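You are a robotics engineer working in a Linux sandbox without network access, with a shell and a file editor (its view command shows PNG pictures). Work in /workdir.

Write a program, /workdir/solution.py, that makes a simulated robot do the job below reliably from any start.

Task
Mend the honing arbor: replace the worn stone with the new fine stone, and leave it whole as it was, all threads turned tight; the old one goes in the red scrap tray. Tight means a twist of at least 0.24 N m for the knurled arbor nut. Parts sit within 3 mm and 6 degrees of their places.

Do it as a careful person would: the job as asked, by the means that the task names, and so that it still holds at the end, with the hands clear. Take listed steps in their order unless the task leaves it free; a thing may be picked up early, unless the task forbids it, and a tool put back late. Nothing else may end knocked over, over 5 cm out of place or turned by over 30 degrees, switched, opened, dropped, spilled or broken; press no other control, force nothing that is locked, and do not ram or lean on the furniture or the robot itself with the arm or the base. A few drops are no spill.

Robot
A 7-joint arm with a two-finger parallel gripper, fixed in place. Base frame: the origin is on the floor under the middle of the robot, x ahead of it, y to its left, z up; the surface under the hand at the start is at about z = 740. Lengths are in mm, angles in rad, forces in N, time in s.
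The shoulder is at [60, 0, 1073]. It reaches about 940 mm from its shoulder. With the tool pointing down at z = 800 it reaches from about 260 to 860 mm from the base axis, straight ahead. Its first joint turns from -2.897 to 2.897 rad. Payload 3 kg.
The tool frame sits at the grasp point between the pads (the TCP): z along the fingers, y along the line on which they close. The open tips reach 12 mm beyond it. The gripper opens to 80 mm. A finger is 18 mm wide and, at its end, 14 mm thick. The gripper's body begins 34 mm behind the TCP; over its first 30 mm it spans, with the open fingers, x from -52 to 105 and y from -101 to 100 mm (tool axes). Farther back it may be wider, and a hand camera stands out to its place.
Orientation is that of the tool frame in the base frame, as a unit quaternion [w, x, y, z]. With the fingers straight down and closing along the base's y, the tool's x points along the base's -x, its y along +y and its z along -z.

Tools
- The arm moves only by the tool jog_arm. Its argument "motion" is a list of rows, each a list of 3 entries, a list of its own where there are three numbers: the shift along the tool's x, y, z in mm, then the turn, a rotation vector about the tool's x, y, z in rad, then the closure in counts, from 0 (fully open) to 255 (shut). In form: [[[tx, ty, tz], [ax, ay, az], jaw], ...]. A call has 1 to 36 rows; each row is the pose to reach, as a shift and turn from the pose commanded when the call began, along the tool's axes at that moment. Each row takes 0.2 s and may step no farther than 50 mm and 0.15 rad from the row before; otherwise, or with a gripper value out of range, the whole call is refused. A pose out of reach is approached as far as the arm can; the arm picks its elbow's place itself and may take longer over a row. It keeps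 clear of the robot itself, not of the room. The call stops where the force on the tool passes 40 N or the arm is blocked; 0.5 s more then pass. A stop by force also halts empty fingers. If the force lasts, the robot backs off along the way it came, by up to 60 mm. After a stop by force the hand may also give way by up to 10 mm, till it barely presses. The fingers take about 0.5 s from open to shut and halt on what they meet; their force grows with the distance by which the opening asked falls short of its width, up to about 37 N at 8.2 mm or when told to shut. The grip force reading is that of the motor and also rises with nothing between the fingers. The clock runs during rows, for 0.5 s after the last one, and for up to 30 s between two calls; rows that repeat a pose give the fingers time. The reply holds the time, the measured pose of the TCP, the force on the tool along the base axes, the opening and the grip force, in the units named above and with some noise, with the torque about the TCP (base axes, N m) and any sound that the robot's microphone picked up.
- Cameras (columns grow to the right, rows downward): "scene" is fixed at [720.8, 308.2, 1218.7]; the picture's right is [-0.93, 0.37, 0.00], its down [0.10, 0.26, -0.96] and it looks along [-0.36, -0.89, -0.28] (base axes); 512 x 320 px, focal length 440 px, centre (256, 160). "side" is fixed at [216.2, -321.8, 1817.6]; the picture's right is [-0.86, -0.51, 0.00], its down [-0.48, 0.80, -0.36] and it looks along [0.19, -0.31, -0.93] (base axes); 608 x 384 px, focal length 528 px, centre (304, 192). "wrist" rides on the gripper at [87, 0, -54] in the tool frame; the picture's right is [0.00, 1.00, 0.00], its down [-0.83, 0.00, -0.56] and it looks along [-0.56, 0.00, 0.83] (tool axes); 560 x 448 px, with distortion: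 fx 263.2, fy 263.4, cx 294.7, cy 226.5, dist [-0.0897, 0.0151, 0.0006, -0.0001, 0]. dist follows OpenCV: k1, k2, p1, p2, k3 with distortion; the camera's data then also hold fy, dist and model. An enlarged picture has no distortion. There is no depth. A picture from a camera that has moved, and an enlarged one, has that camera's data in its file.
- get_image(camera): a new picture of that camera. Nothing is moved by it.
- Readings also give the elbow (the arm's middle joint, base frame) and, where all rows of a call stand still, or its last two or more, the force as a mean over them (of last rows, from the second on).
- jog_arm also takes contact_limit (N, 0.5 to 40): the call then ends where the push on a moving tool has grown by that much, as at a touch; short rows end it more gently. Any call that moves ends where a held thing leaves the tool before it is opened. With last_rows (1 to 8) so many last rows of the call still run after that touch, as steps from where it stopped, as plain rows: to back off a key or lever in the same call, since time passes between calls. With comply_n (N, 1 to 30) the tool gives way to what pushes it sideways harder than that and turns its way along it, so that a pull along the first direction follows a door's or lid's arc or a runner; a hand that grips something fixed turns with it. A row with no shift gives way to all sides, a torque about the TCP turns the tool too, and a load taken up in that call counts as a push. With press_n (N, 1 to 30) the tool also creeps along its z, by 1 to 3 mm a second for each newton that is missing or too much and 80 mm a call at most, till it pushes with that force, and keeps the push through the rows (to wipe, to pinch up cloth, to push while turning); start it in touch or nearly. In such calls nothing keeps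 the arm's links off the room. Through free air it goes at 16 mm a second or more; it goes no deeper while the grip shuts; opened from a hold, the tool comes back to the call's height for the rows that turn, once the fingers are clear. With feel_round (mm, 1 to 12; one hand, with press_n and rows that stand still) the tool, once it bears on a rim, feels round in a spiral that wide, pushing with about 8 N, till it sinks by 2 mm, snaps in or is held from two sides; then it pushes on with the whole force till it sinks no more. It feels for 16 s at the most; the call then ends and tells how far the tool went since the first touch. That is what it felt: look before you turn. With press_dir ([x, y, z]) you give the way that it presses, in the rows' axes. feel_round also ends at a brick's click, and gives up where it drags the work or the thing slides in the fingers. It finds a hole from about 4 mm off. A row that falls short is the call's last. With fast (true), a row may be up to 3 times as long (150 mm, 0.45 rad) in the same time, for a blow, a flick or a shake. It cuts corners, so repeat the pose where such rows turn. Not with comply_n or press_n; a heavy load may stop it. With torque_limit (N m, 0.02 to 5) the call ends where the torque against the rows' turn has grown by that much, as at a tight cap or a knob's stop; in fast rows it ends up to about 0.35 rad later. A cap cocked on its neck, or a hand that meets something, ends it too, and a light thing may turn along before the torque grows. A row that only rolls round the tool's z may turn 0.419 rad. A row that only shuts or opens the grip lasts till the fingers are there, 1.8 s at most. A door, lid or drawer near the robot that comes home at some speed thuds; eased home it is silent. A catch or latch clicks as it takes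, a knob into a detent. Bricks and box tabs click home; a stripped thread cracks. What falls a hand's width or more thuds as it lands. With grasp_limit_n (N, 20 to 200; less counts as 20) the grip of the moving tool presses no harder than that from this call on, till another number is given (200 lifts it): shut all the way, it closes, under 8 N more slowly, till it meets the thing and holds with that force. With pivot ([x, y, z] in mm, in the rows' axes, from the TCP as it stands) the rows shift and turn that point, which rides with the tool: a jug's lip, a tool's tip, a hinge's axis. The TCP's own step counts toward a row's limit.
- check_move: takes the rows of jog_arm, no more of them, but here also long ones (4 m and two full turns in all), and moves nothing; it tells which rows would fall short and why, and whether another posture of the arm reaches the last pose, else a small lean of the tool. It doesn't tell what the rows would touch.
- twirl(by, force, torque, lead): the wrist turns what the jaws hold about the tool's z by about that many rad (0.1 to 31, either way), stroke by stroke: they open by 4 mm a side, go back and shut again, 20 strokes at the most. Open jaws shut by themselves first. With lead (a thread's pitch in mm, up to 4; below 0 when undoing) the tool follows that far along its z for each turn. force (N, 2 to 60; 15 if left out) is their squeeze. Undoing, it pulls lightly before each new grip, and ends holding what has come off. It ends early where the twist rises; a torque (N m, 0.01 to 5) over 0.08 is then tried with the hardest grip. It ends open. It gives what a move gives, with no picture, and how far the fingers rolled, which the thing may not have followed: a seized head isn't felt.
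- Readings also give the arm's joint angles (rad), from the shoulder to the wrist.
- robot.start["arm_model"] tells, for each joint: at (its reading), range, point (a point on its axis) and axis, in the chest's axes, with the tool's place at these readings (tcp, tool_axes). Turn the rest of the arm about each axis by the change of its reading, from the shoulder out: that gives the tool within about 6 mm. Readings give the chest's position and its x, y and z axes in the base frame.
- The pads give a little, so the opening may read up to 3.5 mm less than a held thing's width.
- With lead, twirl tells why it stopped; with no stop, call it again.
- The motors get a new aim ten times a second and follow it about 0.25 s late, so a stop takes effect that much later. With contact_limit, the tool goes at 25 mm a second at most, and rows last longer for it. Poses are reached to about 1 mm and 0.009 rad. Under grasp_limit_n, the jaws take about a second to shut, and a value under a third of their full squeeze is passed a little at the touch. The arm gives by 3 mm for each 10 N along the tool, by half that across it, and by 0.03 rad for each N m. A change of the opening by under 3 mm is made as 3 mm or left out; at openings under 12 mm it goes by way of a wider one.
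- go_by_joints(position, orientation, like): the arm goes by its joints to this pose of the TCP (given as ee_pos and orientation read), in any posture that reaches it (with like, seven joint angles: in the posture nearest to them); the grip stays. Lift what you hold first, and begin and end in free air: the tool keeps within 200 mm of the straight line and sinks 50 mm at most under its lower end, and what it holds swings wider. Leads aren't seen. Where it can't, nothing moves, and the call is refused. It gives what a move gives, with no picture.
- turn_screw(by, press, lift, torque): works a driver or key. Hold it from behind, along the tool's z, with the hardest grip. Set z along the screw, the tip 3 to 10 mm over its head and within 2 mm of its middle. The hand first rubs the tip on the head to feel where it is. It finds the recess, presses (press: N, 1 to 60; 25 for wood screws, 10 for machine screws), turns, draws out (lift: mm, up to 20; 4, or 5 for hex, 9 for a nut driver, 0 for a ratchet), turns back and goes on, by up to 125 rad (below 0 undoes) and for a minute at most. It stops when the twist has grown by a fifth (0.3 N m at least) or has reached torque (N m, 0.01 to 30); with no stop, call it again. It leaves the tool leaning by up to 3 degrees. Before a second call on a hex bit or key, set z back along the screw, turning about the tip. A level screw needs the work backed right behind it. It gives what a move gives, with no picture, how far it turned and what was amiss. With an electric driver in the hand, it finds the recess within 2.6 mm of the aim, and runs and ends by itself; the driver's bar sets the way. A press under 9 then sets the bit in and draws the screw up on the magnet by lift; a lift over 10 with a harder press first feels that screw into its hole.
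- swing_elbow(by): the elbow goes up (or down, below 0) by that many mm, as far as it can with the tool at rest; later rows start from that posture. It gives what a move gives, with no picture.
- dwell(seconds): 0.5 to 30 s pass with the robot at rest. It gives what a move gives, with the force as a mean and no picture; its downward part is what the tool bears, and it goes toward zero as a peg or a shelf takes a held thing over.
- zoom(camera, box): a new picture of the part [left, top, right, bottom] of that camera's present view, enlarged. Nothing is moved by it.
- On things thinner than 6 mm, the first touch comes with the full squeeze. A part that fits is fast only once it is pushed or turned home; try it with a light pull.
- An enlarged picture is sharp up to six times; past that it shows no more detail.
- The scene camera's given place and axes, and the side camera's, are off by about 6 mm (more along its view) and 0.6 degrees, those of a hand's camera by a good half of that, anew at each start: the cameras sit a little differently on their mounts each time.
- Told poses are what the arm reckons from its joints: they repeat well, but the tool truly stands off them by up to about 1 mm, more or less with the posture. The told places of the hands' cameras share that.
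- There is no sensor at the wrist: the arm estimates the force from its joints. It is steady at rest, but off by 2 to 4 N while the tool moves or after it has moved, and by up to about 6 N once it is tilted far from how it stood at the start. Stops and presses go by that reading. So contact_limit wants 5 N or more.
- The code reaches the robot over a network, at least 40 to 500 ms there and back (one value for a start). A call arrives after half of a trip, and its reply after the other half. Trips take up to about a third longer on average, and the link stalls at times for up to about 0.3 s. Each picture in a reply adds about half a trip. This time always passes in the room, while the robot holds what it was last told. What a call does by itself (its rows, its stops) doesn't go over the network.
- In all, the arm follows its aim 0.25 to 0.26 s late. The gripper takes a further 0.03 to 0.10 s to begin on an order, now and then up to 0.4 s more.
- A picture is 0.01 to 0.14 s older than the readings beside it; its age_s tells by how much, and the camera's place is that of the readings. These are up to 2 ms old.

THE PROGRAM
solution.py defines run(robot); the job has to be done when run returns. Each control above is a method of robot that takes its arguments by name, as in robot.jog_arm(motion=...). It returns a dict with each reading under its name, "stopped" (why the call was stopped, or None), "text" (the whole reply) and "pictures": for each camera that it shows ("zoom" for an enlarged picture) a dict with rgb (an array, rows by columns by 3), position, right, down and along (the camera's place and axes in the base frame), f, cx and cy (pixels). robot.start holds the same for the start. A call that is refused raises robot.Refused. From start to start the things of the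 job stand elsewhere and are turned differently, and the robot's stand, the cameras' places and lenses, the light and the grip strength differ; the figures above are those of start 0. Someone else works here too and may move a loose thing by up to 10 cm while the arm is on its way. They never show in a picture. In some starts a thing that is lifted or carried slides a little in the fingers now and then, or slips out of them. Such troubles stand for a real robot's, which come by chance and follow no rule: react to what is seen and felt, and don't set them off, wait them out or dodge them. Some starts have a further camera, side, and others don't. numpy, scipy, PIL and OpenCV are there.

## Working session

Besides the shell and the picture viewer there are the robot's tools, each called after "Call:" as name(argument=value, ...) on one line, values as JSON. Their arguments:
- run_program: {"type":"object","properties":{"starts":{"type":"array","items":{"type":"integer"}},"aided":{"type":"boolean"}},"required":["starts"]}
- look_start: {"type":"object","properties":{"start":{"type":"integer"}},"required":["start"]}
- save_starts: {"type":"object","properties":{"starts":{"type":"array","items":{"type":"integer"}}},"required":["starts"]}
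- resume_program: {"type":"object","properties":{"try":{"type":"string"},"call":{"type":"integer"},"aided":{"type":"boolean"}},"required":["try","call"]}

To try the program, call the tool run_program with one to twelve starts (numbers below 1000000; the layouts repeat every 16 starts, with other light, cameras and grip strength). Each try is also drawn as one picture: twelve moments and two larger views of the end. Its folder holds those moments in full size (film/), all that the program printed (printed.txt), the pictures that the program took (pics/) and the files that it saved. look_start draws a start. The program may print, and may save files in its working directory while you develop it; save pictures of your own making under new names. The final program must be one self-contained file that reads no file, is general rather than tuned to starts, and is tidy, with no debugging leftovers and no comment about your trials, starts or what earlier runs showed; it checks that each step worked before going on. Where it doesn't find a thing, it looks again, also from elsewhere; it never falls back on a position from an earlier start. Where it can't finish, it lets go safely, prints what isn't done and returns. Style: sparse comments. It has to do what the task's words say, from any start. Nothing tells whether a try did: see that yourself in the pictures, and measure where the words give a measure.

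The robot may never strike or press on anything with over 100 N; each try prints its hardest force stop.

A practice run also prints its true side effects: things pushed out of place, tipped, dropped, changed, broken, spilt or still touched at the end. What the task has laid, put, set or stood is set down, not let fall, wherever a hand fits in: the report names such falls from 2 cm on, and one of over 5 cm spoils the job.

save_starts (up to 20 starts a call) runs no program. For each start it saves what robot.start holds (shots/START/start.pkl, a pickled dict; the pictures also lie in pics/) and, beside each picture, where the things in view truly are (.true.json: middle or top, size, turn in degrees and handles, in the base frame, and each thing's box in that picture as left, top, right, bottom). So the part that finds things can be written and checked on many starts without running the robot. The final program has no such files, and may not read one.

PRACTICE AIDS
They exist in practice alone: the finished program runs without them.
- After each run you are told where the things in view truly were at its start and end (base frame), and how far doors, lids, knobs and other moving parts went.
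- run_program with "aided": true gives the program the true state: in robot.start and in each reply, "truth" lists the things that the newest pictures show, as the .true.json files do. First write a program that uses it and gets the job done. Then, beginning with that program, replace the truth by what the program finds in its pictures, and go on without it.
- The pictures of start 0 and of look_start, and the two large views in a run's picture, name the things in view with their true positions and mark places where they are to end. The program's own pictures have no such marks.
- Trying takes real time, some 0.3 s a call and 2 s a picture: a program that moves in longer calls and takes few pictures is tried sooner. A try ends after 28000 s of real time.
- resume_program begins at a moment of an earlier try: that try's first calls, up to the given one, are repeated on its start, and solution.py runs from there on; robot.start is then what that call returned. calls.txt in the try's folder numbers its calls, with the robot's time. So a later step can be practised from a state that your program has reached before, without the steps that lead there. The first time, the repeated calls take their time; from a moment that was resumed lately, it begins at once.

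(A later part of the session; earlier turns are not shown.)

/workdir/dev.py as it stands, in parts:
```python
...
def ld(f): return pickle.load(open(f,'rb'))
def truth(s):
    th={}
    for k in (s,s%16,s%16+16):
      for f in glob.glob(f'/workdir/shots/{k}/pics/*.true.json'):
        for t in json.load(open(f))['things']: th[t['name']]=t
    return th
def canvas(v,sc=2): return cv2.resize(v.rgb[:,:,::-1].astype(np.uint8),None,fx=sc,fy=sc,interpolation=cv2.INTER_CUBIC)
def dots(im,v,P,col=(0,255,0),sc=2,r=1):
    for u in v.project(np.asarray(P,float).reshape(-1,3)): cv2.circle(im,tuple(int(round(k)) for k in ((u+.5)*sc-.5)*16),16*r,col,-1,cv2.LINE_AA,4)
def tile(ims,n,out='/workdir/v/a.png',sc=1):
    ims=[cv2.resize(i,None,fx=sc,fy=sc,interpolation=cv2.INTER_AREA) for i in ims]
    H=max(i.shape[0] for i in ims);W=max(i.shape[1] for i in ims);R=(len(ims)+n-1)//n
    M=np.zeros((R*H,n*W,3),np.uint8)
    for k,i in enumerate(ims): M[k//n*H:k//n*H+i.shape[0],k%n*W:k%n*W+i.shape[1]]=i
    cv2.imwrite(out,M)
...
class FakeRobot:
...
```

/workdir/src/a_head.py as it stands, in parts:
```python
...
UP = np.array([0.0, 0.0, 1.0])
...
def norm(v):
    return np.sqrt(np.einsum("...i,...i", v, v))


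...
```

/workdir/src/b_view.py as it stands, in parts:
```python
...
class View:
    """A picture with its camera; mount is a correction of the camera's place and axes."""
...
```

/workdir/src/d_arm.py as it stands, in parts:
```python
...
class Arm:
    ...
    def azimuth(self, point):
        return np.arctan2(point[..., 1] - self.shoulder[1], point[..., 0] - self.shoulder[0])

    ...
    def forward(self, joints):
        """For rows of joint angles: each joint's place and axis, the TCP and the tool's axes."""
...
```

Call:
run_program(starts=[7], aided=true)

```text
start 7: the program ran to its end; ended at 17 s after 7 calls; force stops 0; side effects: none; picture: runs/036_start7/film.png
truly, at the start (base frame, mm): coarse stone middle [750.0, -100.0, 820.0], turned -90.0 degrees; brass spacer ring middle [750.0, -100.0, 837.0], turned -90.0 degrees; fine stone middle [652.0, -98.0, 750.0], turned -88.0 degrees; wheel flange middle [750.0, -100.0, 869.0], turned -90.0 degrees; clamping sleeve middle [750.0, -100.0, 883.0], turned -90.0 degrees; knurled arbor nut middle [750.0, -100.0, 900.0], turned -90.0 degrees; worn stone middle [750.0, -100.0, 854.0], turned -90.0 degrees; red scrap tray inside top [825.0, 105.0, 744.0], turned -90.0 degrees
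truly, at the end (base frame, mm): coarse stone middle [750.0, -100.0, 820.0], turned -90.0 degrees; brass spacer ring middle [750.0, -100.0, 837.0], turned -90.0 degrees; fine stone middle [652.0, -98.0, 750.0], turned -88.0 degrees; wheel flange middle [750.0, -100.0, 869.0], turned -90.0 degrees; clamping sleeve middle [750.0, -100.0, 883.0], turned -90.0 degrees; knurled arbor nut middle [750.0, -100.0, 900.0], turned -90.0 degrees; worn stone middle [750.0, -100.0, 854.0], turned -90.0 degrees; red scrap tray inside top [825.0, 105.0, 744.0], turned -90.0 degrees
None [ 0.94  0.47 -0.08  1.03 -0.29  2.61 -3.54] [ 399.4   330.5  1250.3     0.3    -0.99]
None [ 1.4   0.56  0.02  0.88  0.22  2.7  -2.87] [ 100.4   479.8  1249.8    -0.19   -1.  ]
```

```bash
cd /workdir && rm v/a.png; python3 - <<'E'
from dev import *
ims=[]
for p in ld('runs/036_start7/p.pkl'):
    v=View(p); im=canvas(v,1); dots(im,v,[[-162,171,z] for z in range(800,2001,100)],sc=1,r=2); dots(im,v,[[-162,171,1500]],(0,0,255),sc=1,r=3); ims.append(im)
tile(ims,2)
E
```

```text
(no output)
```

View /workdir/v/a.png

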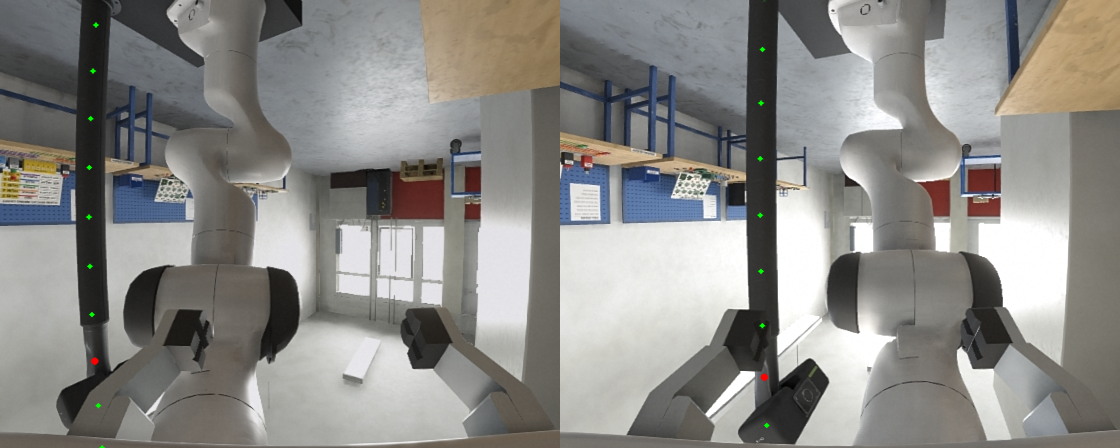

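Call:
save_starts(starts=[40,53,56,69,72,85,88,101,104,117,120,133,136,149,152,165,168,181,184,197])

```text
shots/40: start.pkl, pics/000_scene.true.json, pics/000_wrist.true.json, pics/000_side.true.json
shots/53: start.pkl, pics/000_scene.true.json, pics/000_wrist.true.json, pics/000_side.true.json
shots/56: start.pkl, pics/000_scene.true.json, pics/000_wrist.true.json, pics/000_side.true.json
shots/69: start.pkl, pics/000_scene.true.json, pics/000_wrist.true.json, pics/000_side.true.json
shots/72: start.pkl, pics/000_scene.true.json, pics/000_wrist.true.json, pics/000_side.true.json
shots/85: start.pkl, pics/000_scene.true.json, pics/000_wrist.true.json, pics/000_side.true.json
shots/88: start.pkl, pics/000_scene.true.json, pics/000_wrist.true.json, pics/000_side.true.json
shots/101: start.pkl, pics/000_scene.true.json, pics/000_wrist.true.json, pics/000_side.true.json
shots/104: start.pkl, pics/000_scene.true.json, pics/000_wrist.true.json, pics/000_side.true.json
shots/117: start.pkl, pics/000_scene.true.json, pics/000_wrist.true.json, pics/000_side.true.json
shots/120: start.pkl, pics/000_scene.true.json, pics/000_wrist.true.json, pics/000_side.true.json
shots/133: start.pkl, pics/000_scene.true.json, pics/000_wrist.true.json, pics/000_side.true.json
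shots/136: start.pkl, pics/000_scene.true.json, pics/000_wrist.true.json, pics/000_side.true.json
shots/149: start.pkl, pics/000_scene.true.json, pics/000_wrist.true.json, pics/000_side.true.json
shots/152: start.pkl, pics/000_scene.true.json, pics/000_wrist.true.json, pics/000_side.true.json
shots/165: start.pkl, pics/000_scene.true.json, pics/000_wrist.true.json, pics/000_side.true.json
shots/168: start.pkl, pics/000_scene.true.json, pics/000_wrist.true.json, pics/000_side.true.json
shots/181: start.pkl, pics/000_scene.true.json, pics/000_wrist.true.json, pics/000_side.true.json
shots/184: start.pkl, pics/000_scene.true.json, pics/000_wrist.true.json, pics/000_side.true.json
shots/197: start.pkl, pics/000_scene.true.json, pics/000_wrist.true.json, pics/000_side.true.json
```

Call:
save_starts(starts=[200,213,216,229,232,245,248,261,264,277,280,293,296,309,312,42,43,48,58,59])

```text
shots/200: start.pkl, pics/000_scene.true.json, pics/000_wrist.true.json, pics/000_side.true.json
shots/213: start.pkl, pics/000_scene.true.json, pics/000_wrist.true.json, pics/000_side.true.json
shots/216: start.pkl, pics/000_scene.true.json, pics/000_wrist.true.json, pics/000_side.true.json
shots/229: start.pkl, pics/000_scene.true.json, pics/000_wrist.true.json, pics/000_side.true.json
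shots/232: start.pkl, pics/000_scene.true.json, pics/000_wrist.true.json, pics/000_side.true.json
shots/245: start.pkl, pics/000_scene.true.json, pics/000_wrist.true.json, pics/000_side.true.json
shots/248: start.pkl, pics/000_scene.true.json, pics/000_wrist.true.json, pics/000_side.true.json
shots/261: start.pkl, pics/000_scene.true.json, pics/000_wrist.true.json, pics/000_side.true.json
shots/264: start.pkl, pics/000_scene.true.json, pics/000_wrist.true.json, pics/000_side.true.json
shots/277: start.pkl, pics/000_scene.true.json, pics/000_wrist.true.json, pics/000_side.true.json
shots/280: start.pkl, pics/000_scene.true.json, pics/000_wrist.true.json, pics/000_side.true.json
shots/293: start.pkl, pics/000_scene.true.json, pics/000_wrist.true.json, pics/000_side.true.json
shots/296: start.pkl, pics/000_scene.true.json, pics/000_wrist.true.json, pics/000_side.true.json
shots/309: start.pkl, pics/000_scene.true.json, pics/000_wrist.true.json, pics/000_side.true.json
shots/312: start.pkl, pics/000_scene.true.json, pics/000_wrist.true.json, pics/000_side.true.json
shots/42: start.pkl, pics/000_scene.true.json, pics/000_wrist.true.json, pics/000_side.true.json
shots/43: start.pkl, pics/000_scene.true.json, pics/000_wrist.true.json, pics/000_side.true.json
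shots/48: start.pkl, pics/000_scene.true.json, pics/000_wrist.true.json, pics/000_side.true.json
shots/58: start.pkl, pics/000_scene.true.json, pics/000_wrist.true.json, pics/000_side.true.json
shots/59: start.pkl, pics/000_scene.true.json, pics/000_wrist.true.json, pics/000_side.true.json
```

```bash
cd /workdir && cat > t28.py <<'E'
from dev import *
R=[]
for d in glob.glob('shots/*'):
    s=int(d[6:]); st=ld(d+'/start.pkl'); a=Arm(FakeRobot(st)); f=np.array(truth(s)['worn stone']['centre'])
    P=a.forward(a.joints[None])[0][0]; u=(P[5]-P[3])*[1,1,0]; u/=norm(u); m=np.array([-162,171,0])-P[3]
    R.append((s,a.azimuth(a.tcp),a.azimuth(f),np.cross(UP,u)@m,u@m,*a.tcp,*a.joints[[0,1,2,6]],len(st['pictures'])))
R=np.array(R); R=R[np.argsort(-R[:,1])]; print(R[:14]); print(R[-3:]); print(len(R),np.abs(R[:,1]-R[:,2]).max(),R[:,-1].min())
E
python3 t28.py
```

```text
[[ 264.      2.22    1.37    7.46  307.4  -196.4   340.1  1112.9     1.15   -0.69    0.89    1.76    3.  ]
 [ 149.      2.2     1.37   15.03  291.78 -202.    357.1  1164.7     1.15   -0.61    0.84    1.81    3.  ]
 [  40.      2.16    1.37    2.76  281.51 -183.7   367.   1087.8     0.93   -0.75    1.04    1.62    3.  ]
 [  53.      2.15    1.37   21.39  283.18 -179.9   369.   1122.9     1.05   -0.65    0.92    1.71    3.  ]
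 [  72.      2.13    1.37   31.82  281.36 -171.8   372.6  1123.6     1.08   -0.62    0.88    1.72    3.  ]
 [  21.      2.11    1.37   30.76  272.36 -168.4   379.8  1197.2     0.98   -0.65    0.85    1.69    3.  ]
 [ 216.      2.08    1.37  109.83  153.   -223.6   511.2  1167.8     2.18    0.07   -0.11    2.07    3.  ]
 [ 277.      2.05    1.37  109.79  180.33 -194.5   484.6  1118.3     1.19   -0.05    0.85    2.02    3.  ]
 [ 104.      2.      1.37  120.39  221.54 -148.7   455.1  1149.4     1.68   -0.2     0.29    1.96    3.  ]
 [ 232.      2.      1.37  120.95  214.51 -150.7   461.   1145.9     1.66   -0.18    0.32    1.95    3.  ]
 [  69.      1.92    1.37  136.2   252.32  -95.1   427.4  1149.6     1.63   -0.34    0.26    1.84    3.  ]
 [ 197.      1.87    1.37  119.39  188.07  -86.3   477.3  1146.      0.93   -0.3     0.85    1.68    3.  ]
 [  22.      1.84    0.92  131.24  250.91  -53.2   406.1  1096.2     1.27   -0.47    0.52    1.64    3.  ]
 [  85.      1.84    1.37  125.24  173.76  -72.9   489.9  1139.1     0.83   -0.28    0.92    1.65    3.  ]]
[[  42.     -1.57   -1.14 -217.5  -127.8    59.8  -431.6  1133.7    -1.54   -0.39   -0.03   -1.56    3.  ]
 [  43.     -1.62   -1.14 -226.29 -150.84   37.9  -459.2  1102.7    -1.59   -0.29   -0.03   -1.61    3.  ]
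 [  27.     -1.86   -1.14 -258.16 -150.27  -86.5  -496.9  1096.     -1.78   -0.11   -0.08   -1.85    3.  ]]
80 0.9621632099365158 3.0
```

```bash
cd /workdir && ls && wc -l src/*.py && cat src/a_head.py src/d_arm.py
```

```text
__pycache__
build.sh
dev.py
devlog.py
ed.py
lib0.py
mont.py
pics
resume_head.py
runs
shots
slips.py
solution.py
src
start0
summ.py
t1.py
t10.py
t11.py
t12.py
t13.py
t14.py
t15.py
t16.py
t17.py
t18.py
t19.py
t2.py
t20.py
t21.py
t22.py
t23.py
t24.py
t25.py
t26.py
t27.py
t28.py
t3.py
t4.py
t5.py
t6.py
t7.py
t8.py
t9.py
tile.py
v
x.py
  150 src/a_head.py
  237 src/b_view.py
  169 src/c_find.py
  213 src/d_arm.py
  116 src/e_plan.py
  695 src/f_job.py
 1580 total
"""Mend the honing arbor: swap the worn stone for the fine one and scrap the worn one.

Lengths are in mm, in the base frame.
"""
from contextlib import suppress
from dataclasses import dataclass
from itertools import cycle

import cv2
import numpy as np
from scipy import ndimage
from scipy.spatial.transform import Rotation

UP = np.array([0.0, 0.0, 1.0])
NOMINAL_BENCH = 740.0


class Mishap(Exception):
    """A step went wrong and can be tried again."""


class Blocked(Mishap):
    """The arm did not get where it was to go."""


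class Trouble(Exception):
    """The job cannot go on."""


@dataclass(frozen=True)
class Part:
    name: str
    radius: float
    height: float
    chamfer: float
    marks: tuple  # radii of the circles seen on its top face
    seat: float  # height of its underside over the bench when on the arbor
    collar: tuple = (0.0, 0.0)  # radius and height of a narrower step on its underside


NUT = Part("nut", 17.8, 16.6, 0.9, (6.25,), 152.0, (11.9, 3.9))
SLEEVE = Part("sleeve", 14.0, 18.0, 0.6, (9.15,), 134.0)
FLANGE = Part("flange", 21.0, 10.0, 1.0, (9.15,), 124.0)
WORN = Part("worn stone", 28.0, 20.0, 0.9, (8.6, 19.0), 104.0)
FINE = Part("fine stone", 28.0, 20.0, 0.9, (8.6, 19.0), 104.0)
SPACER = Part("spacer", 19.0, 14.0, 0.8, (), 90.0)
COARSE = Part("coarse stone", 28.0, 20.0, 1.0, (), 70.0)

SHAFT_TOP = 166.5
PITCH = 1.75
PLATE_TOP = 13.0
TRAY_RIM, TRAY_FLOOR = 30.0, 4.0
CARD_HALVES, CARD_SLOPE = np.array([210.0, 148.0]), 1.08


@dataclass
class Rectangle:
    centre: np.ndarray
    sides: np.ndarray  # two unit vectors
    halves: np.ndarray

    def holds(self, point, margin=0.0):
        return bool((np.abs(self.sides @ (point - self.centre)) < self.halves - margin).all())

    def hides(self, eye, points, margin):
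        normal, rays = np.cross(*self.sides), points - eye
        share = (self.centre - eye) @ normal / (rays @ normal + 1e-9)
        crossings = (eye + share[..., None] * rays - self.centre) @ self.sides.T
        return (share > 0) & (share < 1) & (np.abs(crossings) < self.halves - margin).all(-1)

    def ticks(self, gap, margin):
        return [np.linspace(-half, half, int(2 * half / gap) + 2) for half in self.halves - margin]

    def face(self, gap, margin=0.0):
        return self.centre + grid(*self.ticks(gap, margin)) @ self.sides

    def border(self, gap, margin=0.0):
        us, vs = self.ticks(gap, margin)
        return self.centre + np.vstack([grid(us, vs[[0, -1]]), grid(us[[0, -1]], vs[1:-1])]) @ self.sides


@dataclass
class Lie:
    """Where a part is: its middle, and its axis from bottom to top."""
    centre: np.ndarray
    axis: np.ndarray

    @property
    def tilt(self):
        return np.arctan2(norm(self.axis[:2]), self.axis[2])

    @property
    def bearing(self):
        return np.arctan2(self.axis[1], self.axis[0])

    @property
    def flat(self):
        return norm(self.axis[:2]) < 0.1

    @property
    def axes(self):
        return turn(UP * self.bearing) @ turn([0, self.tilt, 0]) @ turn(-UP * self.bearing)


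def turn(rotvec):
    return Rotation.from_rotvec(rotvec).as_matrix()


def rotvec(matrix):
    return Rotation.from_matrix(matrix).as_rotvec()


def norm(v):
    return np.sqrt(np.einsum("...i,...i", v, v))


def wrap(angle):
    return (angle + np.pi) % (2 * np.pi) - np.pi


def heading(angle):
    return np.stack([np.cos(angle), np.sin(angle), np.zeros_like(angle, float)], -1)


def tipped(toward, angle):
    return UP * np.cos(angle) + toward * np.sin(angle)


def at_height(point, z):
    return np.array([point[0], point[1], z], float)


def circle(radius, z, n):
    return heading(np.arange(n) * 2 * np.pi / n) * radius + UP * z


def grid(*axes):
    return np.stack(np.meshgrid(*axes, indexing="ij"), -1).reshape(-1, len(axes)).astype(float)


def span(reach, step):
    n = int(round(reach / step))
    return np.arange(-n, n + 1) * step


def depth(part, tilt):
    """How far a tilted part reaches below its middle."""
    return part.radius * np.abs(np.sin(tilt)) + part.height / 2 * np.abs(np.cos(tilt))


# ---------------------------------------------------------------- the arm
# A pose is (x, y, z, swing, lean). At swing 0 the hand's camera points away from the
# shoulder; lean tips the fingers toward the camera's side and so raises the camera.

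CAMERA_OUT, CAMERA_IN = 0.0, -np.pi
OPEN, SHUT = 0, 255


def pose(point, swing, lean=0.0):
    return np.array([*point, swing, lean], float)


def raised(p, z):
    p = np.array(p, float)
    p[..., 2] = z
    return p


def jaw_for(opening):
    return int(np.clip(round(255 * (1 - opening / 80)), 0, SHUT))


class Arm:
    def __init__(self, robot):
        self.robot = robot
        model = robot.start["arm_model"]
        chest = np.array(robot.start["chest position"])
        self.zero = np.array(model["at"])
        self.limits = np.array(model["range"])
        self.pivots = np.array(model["point"]) + chest
        self.spindles = np.array(model["axis"]) / norm(np.array(model["axis"]))[:, None]
        self.shoulder = self.pivots[1]
        self.jaw = OPEN
        self.mount = np.zeros(6)
        self.wood_tone = None
        self.take(robot.start)
        self.home = self.aim = (self.tcp, self.axes)
        lens = View(robot.start["pictures"]["wrist"])
        self.lens_offset = (lens.eye - self.tcp) @ lens.axes

    def take(self, reply):
        w, x, y, z = reply["orientation"]
        self.tcp = np.array(reply["ee_pos"], float)
        self.axes = Rotation.from_quat([x, y, z, w]).as_matrix()
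        self.joints = np.array(reply["joint angles"])
        self.force = np.array(reply["contact_force"])
        self.twist = reply["wrist_torque"][2]
        self.opening = reply["grip_width"]

    def azimuth(self, point):
        return np.arctan2(point[..., 1] - self.shoulder[1], point[..., 0] - self.shoulder[0])

    def outward(self, point):
        return heading(self.azimuth(point))

    def reach(self, point):
        return norm(point[..., :2] - self.shoulder[:2])

    def ahead(self, p):
        return heading(self.azimuth(p) + p[..., 3])

    def axes_of(self, p):
        ahead, lean = self.ahead(p), p[..., 4:]
        x = ahead * np.cos(lean) + UP * np.sin(lean)
        z = ahead * np.sin(lean) - UP * np.cos(lean)
        return np.stack([x, np.cross(z, x), z], -1)

    @property
    def pose(self):
        x, y, z = self.axes.T
        about = CAMERA_IN - self.joints[6]
        swing = wrap(np.arctan2(y[0], -y[1]) - self.azimuth(self.tcp) - about) + about
        return pose(self.tcp, swing, np.arctan2(x[2], -z[2]))

    def forward(self, joints):
        """For rows of joint angles: each joint's place and axis, the TCP and the tool's axes."""
        rot, shift = np.tile(np.eye(3), (len(joints), 1, 1)), np.zeros((len(joints), 3))
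        places, spindles = [], []
        for pivot, spindle, angle in zip(self.pivots, self.spindles, (joints - self.zero).T):
            places.append(rot @ pivot + shift)
            spindles.append(rot @ spindle)
            skew = np.cross(np.eye(3), spindle)
            once = rot.reshape(-1, 3) @ skew
            sin, cos = np.sin(angle)[:, None, None], np.cos(angle)[:, None, None]
            rot = rot + sin * once.reshape(rot.shape) + (1 - cos) * (once @ skew).reshape(rot.shape)
            shift = places[-1] - rot @ pivot
        return np.stack(places, 1), np.stack(spindles, 1), rot @ self.home[0] + shift, rot @ self.home[1]

    def follow(self, joints, poses, rounds=3):
        """The least joint motion toward each pose, and by how much it falls short."""
        wanted = self.axes_of(poses)
        for i in range(rounds + 1):
            places, spindles, tcp, axes = self.forward(joints)
            error = np.hstack([poses[:, :3] - tcp, 150 * np.cross(axes, wanted, axis=1).sum(2)])
            if i == rounds:
                return joints, norm(error)
            jt = np.concatenate([np.cross(spindles, tcp[:, None] - places), 300 * spindles], 2)
            step = (jt @ np.linalg.solve(jt.transpose(0, 2, 1) @ jt + 60 * np.eye(6), error[..., None]))[..., 0]
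            step /= np.maximum(1, np.abs(step).max(1, keepdims=True) / 0.3)
            joints = np.clip(joints + step, self.limits[:, 0] + 0.03, self.limits[:, 1] - 0.03)
            joints[:, 3] = np.maximum(joints[:, 3], 0.55)

    def clearance(self, joints, opening, balls, floor, load=0.0):
        """For rows of joint angles: how near the hand and a load of that radius come to the balls,
        and the forearm to them and to the floor."""
        places, spindles, tcp, axes = self.forward(joints)
        centres = balls[:, :3].astype(np.float32)
        local = ((centres - tcp[:, None]) @ axes).astype(np.float32)
        gaps, lowest = norm(local) - load if load else np.inf, np.inf
        for low, high in hand_boxes(opening).astype(np.float32):
            gaps = np.minimum(gaps, norm(local - np.clip(local, low, high)))
        back, side, elbow, wrist = -axes[:, :, 2], spindles[:, 5], places[:, 3], places[:, 5]
        forearm = wrist + 0.35 * (elbow - wrist)
        for a, b, radius in ((tcp + 125 * back, tcp + 207 * back, 48), (tcp + 207 * back, wrist, 57),
                             (wrist + 50 * side, wrist + 85 * side, 62), (wrist + 80 * side, forearm + 40 * side, 60),
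                             (wrist, elbow, 57)):
            rod, to = (b - a)[:, None].astype(np.float32), centres - a[:, None].astype(np.float32)
            t = np.clip((to * rod).sum(-1, keepdims=True) / (rod ** 2).sum(-1, keepdims=True), 0, 1)
            gaps = np.minimum(gaps, norm(to - t * rod) - radius)
            lowest = np.minimum(lowest, np.minimum(a, b)[:, 2] - radius)
        return np.minimum((gaps - balls[:, 3]).min(1, initial=np.inf), lowest - floor - 10)

    def jog(self, rows, bound=False, **options):
        """Runs rows of (shift, turn) and gives the reason if they were cut short.

        A hand that is bound to something fixed stands off its aim, which is then reckoned."""
        motion = [[np.asarray(shift, float).tolist(), np.asarray(spin, float).tolist(), self.jaw]
                  for shift, spin in rows]
        reply = self.robot.jog_arm(motion=motion, **options)
        self.take(reply)
        stopped = reply["stopped"] or ("out of reach" if "out of reach" in reply["text"] else None)
        if bound and not stopped:
            place, axes = self.aim
            self.aim = (place + axes @ rows[-1][0], axes @ turn(rows[-1][1]))
        else:
            self.aim = (self.tcp, self.axes)
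        return stopped

    def move(self, goal, step=35.0, **options):
        """Goes straight to a pose; gives the reason if it was stopped."""
        while True:
            start, (place, axes) = self.pose, self.aim
            askew = rotvec(axes @ self.axes_of(start).T)
            spin = goal[3] - start[3] + wrap(self.azimuth(goal) - self.azimuth(start))
            angle = np.hypot(spin, goal[4] - start[4]) + norm(askew)
            n = int(max(norm(goal[:3] - start[:3]) / step, angle / 0.12)) + 1
            shares = np.arange(1, min(n, 36) + 1)[:, None] / n
            poses = start + shares * (goal - start)
            turns = rotvec(axes.T @ turn((1 - shares) * askew) @ self.axes_of(poses))
            stopped = self.jog(list(zip((poses[:, :3] - place) @ axes, turns)), **options)
            if stopped or n <= 36:
                return stopped

    def go_by_joints(self, goal, elbow=0.0):
        """Goes to a pose in free air, with the elbow turned aside by about that angle."""
        rough = [self.azimuth(goal) - 0.75 * elbow, 0.3, elbow, 1.8, -0.3 * elbow, 1 - goal[4], CAMERA_IN - goal[3]]
        like, _ = self.follow(np.array([rough]), goal[None], rounds=20)
        orientation = np.roll(Rotation.from_matrix(self.axes_of(goal)).as_quat(), 1)
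        self.take(self.robot.go_by_joints(position=goal[:3].tolist(), orientation=orientation.tolist(),
                                          like=like[0].tolist()))
        self.aim = (self.tcp, self.axes)

    def swing_round(self, goal):
        """Goes to a pose in free air, on an arc round the shoulder."""
        start = self.pose
        angles = [self.azimuth(p) for p in (start, goal)]
        radii = [self.reach(p) for p in (start, goal)]
        for t in np.linspace(0, 1, int(abs(angles[1] - angles[0]) / 0.9) + 2)[1:]:
            p = start + t * (goal - start)
            p[:2] = (self.shoulder + np.interp(t, [0, 1], radii) * heading(np.interp(t, [0, 1], angles)))[:2]
            self.go_by_joints(p)

    def roll_room(self, way):
        """How far the tool can turn about its z that way (1 or -1)."""
        joint = abs(self.limits[6, int(way > 0)] - self.joints[6]) - 0.15
        return max(min(joint, way * (self.pose[3] + 2.3) + 2.8), 0)

    def press(self, force, **options):
        return self.jog([(np.zeros(3), np.zeros(3))] * 4, press_n=force, press_dir=(-UP @ self.axes).tolist(),
                        **options)

    def roll(self, angle, lead=0.0, step=0.35, **options):
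        """Turns about the tool's z, following a thread of the given lead."""
        angles = np.linspace(0, angle, int(abs(angle) / step) + 2)[1:]
        return self.jog([(UP * a * lead / (2 * np.pi), UP * a) for a in angles], **options)

    def grip(self, jaw):
        self.jaw = jaw
        self.jog([(np.zeros(3), np.zeros(3))] * 2, bound=jaw == SHUT)

    def rest(self):
        self.take(self.robot.dwell(seconds=0.5))

    def view_of(self, picture):
        axes = np.column_stack([picture[k] for k in ("right", "down", "along")])
        picture = dict(picture, position=self.tcp + axes @ self.lens_offset)
        return View(picture, self.mount, (self.tcp, self.axes, self.opening), self.wood_tone)

    def look(self):
        self.rest()
        return self.view_of(self.robot.get_image(camera="wrist")["pictures"]["wrist"])

    def zoom(self, point, radius):
        """An enlarged wrist picture of a ball round the point."""
        self.rest()
        lens = View(self.robot.start["pictures"]["wrist"], self.mount)
        as_at_start = self.home[0] + self.home[1] @ ((point - self.tcp) @ self.axes)
        half = np.clip(lens.focal[0] * radius / norm(as_at_start - lens.eye), 45, 200) * np.array([1.25, 1])
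        middle = np.clip(lens.project(as_at_start), half, lens.size - half)
        box = [int(v) for v in (*(middle - half), *(middle + half))]
        return self.view_of(self.robot.zoom(camera="wrist", box=box)["pictures"]["zoom"])
```

```bash
cd /workdir && sed -n 1,420p src/f_job.py
```

```text
# ---------------------------------------------------------------- the job

SEEN = 0.45  # the share of a part's edges that a picture has to show
TIGHT, TWIST_DOUBT = 0.24, 0.1  # N m
NUDGE = 0.07
UPRIGHT = np.zeros(1)


@dataclass
class Hold:
    """A part in the hand: its middle in the tool frame and the lean at which it is level."""
    part: Part
    centre: np.ndarray
    lean: float


class Job:
    def __init__(self, robot):
        self.robot = robot
        self.arm = Arm(robot)
        self.foot = self.plate = self.tray = self.card = self.hold = self.slipped = None
        self.cells = self.bare = None
        self.lies = {}
        self.elbows = cycle([0, 1.4, -1.4])

    # ---- what is where

    @property
    def bench(self):
        return self.foot[2]

    def seat(self, part):
        return Lie(self.foot + UP * (part.seat + part.height / 2), UP)

    def over_seat(self, part, lie):
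        return lie.centre[2] - self.seat(part).centre[2]

    def on_shaft(self, lie):
        return norm((lie.centre - self.foot)[:2]) < 8 and lie.centre[2] > self.bench + SPACER.seat

    def floor_at(self, point):
        if self.plate.holds(point):
            return self.bench + PLATE_TOP
        return self.bench + (TRAY_FLOOR if self.tray.holds(point) else 0)

    def held_lie(self):
        here = self.arm.pose
        return Lie(self.arm.tcp + self.arm.axes @ self.hold.centre,
                   tipped(self.arm.ahead(here), self.hold.lean - here[4]))

    def level_leans(self, lie, poses):
        """The leans at which a part gripped in these poses would be level and right way up."""
        return wrap(poses[..., 4] + np.arctan2(self.arm.ahead(poses) @ lie.axis, lie.axis[2]) - 1) + 1

    def note_hold(self, part, lie):
        arm = self.arm
        self.hold = Hold(part, (lie.centre - arm.tcp) @ arm.axes * [1, 0, 1], self.level_leans(lie, arm.pose))

    def obstacles(self, without=None, above=-np.inf):
        groups = [balls(self.foot + np.outer(heights, UP), radius) for heights, radius in
                  (([35, 50, 60], 22), (range(90, 145, 5), 8), (range(146, 162, 3), 6))]
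        groups.append(balls(self.foot + circle(18, 20, 10), 12))
        if self.tray:
            groups += [balls(self.plate.face(12, 3) - UP * 6, 7), balls(self.tray.border(5) - UP * 3, 5)]
        if self.card:
            groups.append(balls(self.card.face(22), 16))
        lies = {COARSE: self.seat(COARSE), SPACER: self.seat(SPACER), **self.lies}
        groups += [part_balls(part, lie) for part, lie in lies.items() if part != without]
        found = np.vstack(groups)
        return found[found[:, 2] + found[:, 3] > above + 5]

    # ---- moving

    def planner(self, opening):
        return Planner(self.arm, self.bench, self.obstacles(), opening, self.hold.part.radius if self.hold else 0)

    def move(self, goal, **options):
        """Moves, and tells whether something was in the way."""
        stopped = self.arm.move(goal, **options)
        self.check_hold(stopped)
        return stopped

    def check_hold(self, stopped):
        if self.hold is None:
            return
        if stopped:
            self.arm.grip(SHUT)
        part = self.hold.part
        if self.arm.opening < 2 * part.radius - 6:
            self.hold, self.slipped = None, part
            self.lies.pop(part, None)
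            self.arm.grip(OPEN)
            self.rise()
            self.locate(part)
            raise Mishap(f"the {part.name} slipped out of the fingers")

    def travel(self, way):
        for goal in way:
            if norm((goal - self.arm.pose) * [1, 1, 1, 100, 100]) > 2 and self.move(goal):
                raise Blocked("the arm was stopped on its way")

    def settle(self, goal):
        for _ in range(3):
            miss = self.arm.pose - goal
            if norm(miss[:3]) < 0.4 and norm(miss[3:]) < 0.01:
                return
            self.move(goal, step=10)

    def rise(self):
        here = self.arm.pose
        if here[2] < self.bench + CARRY - 2 and self.move(over(here, self.bench), step=8):
            raise Blocked("the hand was held back on its way up")

    def go_to(self, goal):
        """Takes the hand, open if it is empty, to a pose high over the bench; tells whether there was a way."""
        plan = self.planner(80).choose(goal[None], np.arange(3.0)[:, None])
        if plan:
            self.arm.jaw = SHUT if self.hold else OPEN
            self.travel(plan[1])
        return plan is not None

    def change_posture(self):
        """Puts the elbow in another place, from which the arm gets past the arbor in other ways."""
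        free = pose(self.foot - 100 * self.arm.outward(self.foot) + UP * LOOKOUT, CAMERA_OUT, 0.4)
        if self.arm.tcp[2] > free[2] - 50 or self.go_to(free):
            self.arm.go_by_joints(free, next(self.elbows))
            self.check_hold(None)

    # ---- looking

    def seek_arbor(self):
        """The arbor's rough foot and a view of the bench before it."""
        def look_at(point):
            arm.swing_round(pose(point - 190 * arm.outward(point) + UP * LOOKOUT, CAMERA_IN))
            view = arm.look()
            return spot_arbor([view]), view

        arm = self.arm
        foot = spot_arbor([arm.view_of(picture) if name == "wrist" else View(picture)
                           for name, picture in self.robot.start["pictures"].items()])
        azimuths = arm.azimuth(arm.tcp) + np.array([0, -0.6, 0.6, -1.2, 1.2, -1.8, 1.8])
        guesses = [at_height(arm.shoulder + 700 * heading(a), NOMINAL_BENCH) for a in azimuths if abs(a) < 2.4]
        for guess in guesses if foot is None else [foot, *guesses]:
            foot, view = look_at(guess)
            if foot is not None and norm(foot - guess) > 60:
                foot, view = look_at(foot)
            if foot is not None:
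                return foot, view
        raise Trouble("the arbor was not found")

    def feel_nut(self, foot):
        """How much higher the nut's top is felt than it was seen."""
        arm, felt = self.arm, []
        touch = pose(foot + UP * (NUT.seat + NUT.height + 12.4), CAMERA_OUT)
        arm.grip(SHUT)
        arm.move(raised(touch, touch[2] + 8), step=5, contact_limit=8)
        for _ in range(4):
            if not arm.move(raised(touch, touch[2] - 20), step=1.2, contact_limit=6):
                break
            felt.append(arm.tcp[2] - touch[2])
            arm.move(raised(touch, arm.tcp[2] + 4), step=4)
            if len(felt) > 1 and abs(felt[-1] - felt[-2]) < 1 and abs(felt[-1]) < 20:
                arm.move(raised(touch, foot[2] + felt[-1] + CARRY))
                print('felt', felt)
                return np.mean(felt[-2:])
        arm.move(raised(touch, foot[2] + CARRY))
        raise Mishap("the nut was not felt where it was seen")

    def measure_arbor(self):
        """Finds the arbor's axis and the camera's mount by eye, and the height by touch."""
        arm = self.arm
        foot, overview = self.seek_arbor()
        views = []
        for swing in np.radians([-270, -180, -90, 0]):
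            self.travel([pose(foot + UP * CARRY, swing)])
            views.append(arm.zoom(foot + UP * 135, 58))
        mount, foot, found = calibrate(views, foot)
        print('calibrated', mount, foot, found)
        if np.median(found) < 0.35:
            raise Mishap("the arbor was not made out from near")
        rise = self.feel_nut(foot)
        mount[:3] += rise * views[0].told_axes[2]
        arm.mount, self.foot = mount, foot + UP * rise
        arm.wood_tone = overview.tone()
        overview.remount(mount)
        self.cells = cells_round(self.foot)
        self.bare = overview.has("bare", self.cells)
        self.lies = {part: self.seat(part) for part in (WORN, FLANGE, SLEEVE, NUT)}

    def lookouts(self):
        """Goes from one pose to the next in which the camera looks down on the bench, and gives its views."""
        out = self.arm.outward(self.foot)
        for ahead, aside in ((0, 0), (-60, 170), (-60, -170), (-200, 0), (-150, 380), (-150, -380)):
            point = self.foot + ahead * out + aside * np.cross(UP, out) + UP * LOOKOUT
            if self.go_to(pose(point, CAMERA_OUT, 0.55 + ahead / 700)):
                yield self.arm.look()

    def survey(self):
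        """Finds the arbor's plate, the tray, the card and the bare bench; gives the view of the tray."""
        for view in self.lookouts():
            self.bare |= view.has("bare", self.cells)
            self.card = find_card(view, self.cells, self.arm.azimuth(self.foot)) or self.card
            self.plate = self.plate or find_box(view, "blue", PLATE_TOP, cells_round(self.foot, 120))
            tray = find_box(view, "red", TRAY_RIM, self.cells)
            if tray and self.plate:
                self.tray = tray
                return view
        raise Mishap("the scrap tray was not found")

    def see_on_shaft(self, part):
        """The part's lie if it is uppermost on the shaft, at whatever height, else None."""
        if any(self.on_shaft(lie) and other.seat >= part.seat for other, lie in self.lies.items() if other != part):
            return None
        travel = (SHAFT_TOP - part.seat) / 2
        middle = Lie(self.seat(part).centre + UP * (travel - 1), UP)
        view = self.arm.zoom(middle.centre, part.radius + travel + 12)
        lie, found = match(view, part, [middle], np.diag([1, 1, travel + 1]), [0.7, 0.7, 2, 0.003, 0.003])
        print('on shaft?', part.name, lie.centre - self.seat(part).centre, round(found, 2))
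        gap = self.over_seat(part, lie)
        if found < SEEN or gap < -4:
            return None
        return Lie(lie.centre - UP * gap, UP) if part != NUT and gap < 4 else lie

    def see_loose(self, part, point):
        """The part's lie if it is near the point: flat, on its rim or leaning on something. Else None."""
        view, floor, others = self.arm.zoom(point, part.radius + 35), self.floor_at(point), self.obstacles(part)
        faces = [1, -1] if part == NUT else [1]
        kinds = [(np.outer(faces, UP), 22, 0.3, 0.003), (circle(1, 0, 32)[:16 * len(faces)], 18, 0.4, 0.06)]
        if (norm(others[:, :3] - point) - others[:, 3]).min() < part.radius + 10:
            kinds.append(([face * tipped(toward, tilt) for face in faces for tilt in (0.25, 0.55, 0.9)
                           for toward in circle(1, 0, 12)], 14, 1.5, 0.12))
        for axes, reach, rise, sway in kinds:
            guesses = [Lie(at_height(point, floor + depth(part, np.arccos(axis[2]))), axis) for axis in axes]
            lie, found = match(view, part, guesses, reach * np.eye(3)[:2], [3, 3, rise, sway, sway])
            print('loose?', part.name, lie.centre, lie.axis if lie.tilt > 0.02 else '', round(found, 2), looks_like(view, part, lie))
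            if found > SEEN and looks_like(view, part, lie):
                return lie
        return None

    def likely_spots(self, view, part, near):
        """Places where the picture has circles of the part's size, then those where anything lies."""
        cells = cells_round(at_height(view.eye, self.bench + part.height), 550)
        free = ~arbor_shape([]).hides(view.eye - self.foot, cells - self.foot)
        if self.card:
            free &= ~self.card.hides(view.eye, cells, -10)
        for other, lie in self.lies.items():
            free &= norm(cells - lie.centre) > other.radius
        rings = peaks(cells, ring_scores(view, cells, (part.radius - 0.5, part.marks[0])) * free, 1.2, part.radius)
        blobs = peaks(cells, blob_scores(view.has("thing", cells) & free, part.radius) * free, 0.1, part.radius)
        return [*rings[:4], *sorted(blobs[:16], key=lambda spot: norm((spot - near)[:2]))[:4]]

    def search(self, part, near):
        """Looks for a part all over the bench; one that seems tipped has to be seen from near as well."""
        self.lies.pop(part, None)
        for view in self.lookouts():
            doubtful = []
            for spot in self.likely_spots(view, part, near):
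                lie = self.see_loose(part, spot)
                if lie and lie.flat:
                    return lie
                if lie:
                    doubtful.append(lie.centre)
            for spot in doubtful:
                if self.go_to(pose(spot - 90 * self.arm.outward(spot) + UP * CARRY, CAMERA_OUT, 0.55)):
                    lie = self.see_loose(part, spot)
                    if lie and norm(lie.centre - spot) < 6:
                        return lie
        for swing in np.radians([0, -120, -240]):
            lie = self.go_to(pose(self.foot + UP * CARRY, swing)) and self.see_on_shaft(part)
            if lie:
                return lie
        raise Trouble(f"the {part.name} was not found")

    def locate(self, part):
        if part not in self.lies:
            at_arbor = norm((self.arm.tcp - self.foot)[:2]) < 25
            self.lies[part] = (at_arbor and self.see_on_shaft(part)) or self.search(part, self.arm.tcp)
        return self.lies[part]

    def confirm(self, part):
        """Looks at a part from near; tells whether it still is where it was thought to be."""
        was = self.lies[part]
        if self.on_shaft(was):
            lie = self.see_on_shaft(part) or was
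        else:
            lie = self.see_loose(part, was.centre)
        self.lies[part] = lie or self.search(part, was.centre)
        return lie and norm(lie.centre - was.centre) < 4 and norm(lie.axis - was.axis) < 0.15

    def see_hold(self):
        """Measures how the part sits in the fingers."""
        arm, part = self.arm, self.hold.part
        view = arm.zoom(self.held_lie().centre, part.radius + 22)
        self.check_hold(None)
        was = self.held_lie()
        guesses = [Lie(was.centre, turn(arm.axes[:, 1] * tilt) @ was.axis) for tilt in sorted(span(0.36, 0.09), key=abs)]
        lie, found = match(view, part, guesses, 12 * arm.axes.T[::2], [4, 4, 4, 0.1, 0.1])
        if found > SEEN:
            self.note_hold(part, lie)
        print('hold', part.name, (lie.centre - arm.tcp) @ arm.axes, 'moved', (lie.centre - was.centre) @ arm.axes, np.degrees(self.hold.lean - arm.pose[4]).round(1), round(found, 2))

    # ---- handling

    def grasps(self, part, lie):
        """Ways to grip a part: rows of (swing, lean, shallow), the leans at which it would be level, and costs."""
        swings = SWINGS
        if not lie.flat:
            toward = lie.bearing - self.arm.azimuth(lie.centre)
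            swings = SWINGS[1:] + toward % np.radians(15)
            swings = swings[np.abs(np.sin(swings - toward) * np.sin(lie.tilt)) < 0.3]
        leans = UPRIGHT if part == NUT and self.on_shaft(lie) else LEANS
        grasps = grid(swings, leans, [0] if self.on_shaft(lie) else [0, 1])
        poses = grasp_poses(self.arm, part, lie, *grasps.T)
        levels = self.level_leans(lie, poses)
        near = self.obstacles(part, above=lie.centre[2] - depth(part, lie.tilt))
        askew = np.abs(self.arm.axes_of(poses)[:, :, 1] @ lie.axis)
        costs = self.planner(gape(part)).weigh(poses, near) + 8 * np.abs(levels) + 20 * grasps[:, 2] + 150 * askew
        return grasps, levels, costs

    def drag(self, part):
        """Draws a ring to a freer place, with a fingertip in its bore; tells whether there was a way."""
        arm, start = self.arm, self.lies[part].centre
        top = start + UP * part.height / 2
        swings, leans, sides = grid(HOOK_SWINGS, HOOK_LEANS, [-47, 47]).T
        corners = np.column_stack([-9 * np.sign(leans), sides, np.full(len(sides), 12)])
        planner, near = self.planner(80), self.obstacles(part, above=start[2] - part.height / 2)

        def hooks(point):
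            return poses_with(arm, corners, point - 4 * UP, swings, leans)

        def in_the_way(shift):
            path = start + np.outer(np.linspace(0, 1, 8), shift)
            low = near[near[:, 2] < top[2] + 12]
            gaps = (norm(path[:, None, :2] - low[:, :2]) - low[:, 3]).min(1) - part.radius
            return gaps.min() < min(gaps[0] - 1, 2)

        first = planner.weigh(hooks(top), near)
        usable = np.argsort(first.min(0))[:60]
        if np.isinf(first.min()) or part.marks[0] < 8:
            return False
        swings, leans, corners, first = swings[usable], leans[usable], corners[usable], first[:, usable]
        options = []
        for shift in np.vstack([circle(length, 0, 16) for length in (25, 50, 85)]):
            if not in_the_way(shift):
                costs = np.max([first] + [planner.weigh(hooks(top + k * shift), near) for k in (0.5, 1)], 0)
                if np.isfinite(costs.min()):
                    after = self.grasps(part, Lie(start + shift, UP))[2].min()
                    options.append((min(after, 100 + arm.outward(start) @ shift) + costs.min(), shift, costs))
        _, shift, costs = min(options, key=lambda option: option[0], default=(0, 0, first + np.inf))
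        plan = planner.choose(hooks(top), costs)
        if plan is None:
            return False
        index, way = plan
        print('drag', shift, np.degrees([swings[index], leans[index]]), corners[index], costs.min())
        arm.jaw = OPEN
        self.travel(way)
        if not self.confirm(part):
            return True
        top = at_height(self.lies[part].centre, top[2])
        hook, end = hooks(top)[index], hooks(top + shift)[index]
        self.move(over(hook, self.bench))
        if self.move(raised(hook, hook[2] + 10), step=5, contact_limit=8):
            raise Blocked(f"the hand met something over the {part.name}")
        self.settle(raised(hook, hook[2] + 10))
        self.move(raised(hook, hook[2] - 1), step=1, contact_limit=5)
        print('hooked', arm.tcp - hook[:3], arm.force)
        self.move(raised(end, arm.tcp[2] + 0.5), step=4, contact_limit=12)
        print('dragged', arm.tcp - end[:3], arm.force)
        self.lies[part] = Lie(self.lies[part].centre + (arm.tcp - hook[:3]) * [1, 1, 0], UP)
        self.rise()
        self.confirm(part)
        return True

    def approach(self, part, leans):
        """Brings the open hand over a part; gives the pose that grips it."""
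        seen_twice = False
        for _ in range(8):
            lie = self.locate(part)
            grasps, levels, costs = self.grasps(part, lie)
            costs += 100 * (np.abs(levels[:, None] - leans).min(1) > 0.04)
            costs += 300 * np.abs(levels - np.clip(levels, LEANS[0], LEANS[-1]))
            plan = self.planner(gape(part)).choose(grasp_poses(self.arm, part, lie, *grasps.T), costs)
            if plan is None:
                if not self.drag(part):
                    self.change_posture()
                continue
            print('grasp', part.name, grasps[plan[0]] * [57.3, 57.3, 1], costs[:, plan[0]].round(), len(plan[1]), np.isfinite(costs.min(0)).sum())
            self.arm.jaw = jaw_for(gape(part))
            self.travel(plan[1])
            if seen_twice or self.confirm(part):
                return grasp_poses(self.arm, part, self.lies[part], *grasps[[plan[0]]].T)[0]
            seen_twice = norm(self.lies[part].centre - lie.centre) < 4
        raise Mishap(f"the hand did not get at the {part.name}")

    def pick(self, part, leans):
        """Lifts a part from wherever it is, if it can be done so that it is level at one of the leans."""
        arm = self.arm
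        goal = self.approach(part, leans)
        self.move(over(goal, self.bench))
        self.move(goal, step=5, contact_limit=8)
        if norm(arm.tcp - goal[:3]) > 3:
            raise Blocked(f"the fingers met something over the {part.name}")
        arm.grip(SHUT)
        print('gripped', part.name, arm.opening, arm.tcp - goal[:3])
        if not -4 < arm.opening - 2 * part.radius < 2:
            raise Mishap(f"the fingers missed the {part.name}")
        self.note_hold(part, self.lies[part])
        if part == NUT and self.on_shaft(self.lies[NUT]):
            self.unscrew()
        del self.lies[part]
        self.rise()
        self.see_hold()

    def put_poses(self, spots, swings):
        """Poses in which the held part rests on the spots: as level as the hand allows, or at least on its rim."""
        lean = max(np.clip(self.hold.lean, LEANS[0], LEANS[-1] + 0.04), min(self.hold.lean - 1.66, 1.1))
        centres = spots + UP * depth(self.hold.part, self.hold.lean - lean)
        poses = poses_with(self.arm, self.hold.centre, centres, swings, lean)
        return raised(poses, np.maximum(poses[:, 2], spots[:, 2] + hand_depth(lean) + 4 * (lean > 0.9)))
```

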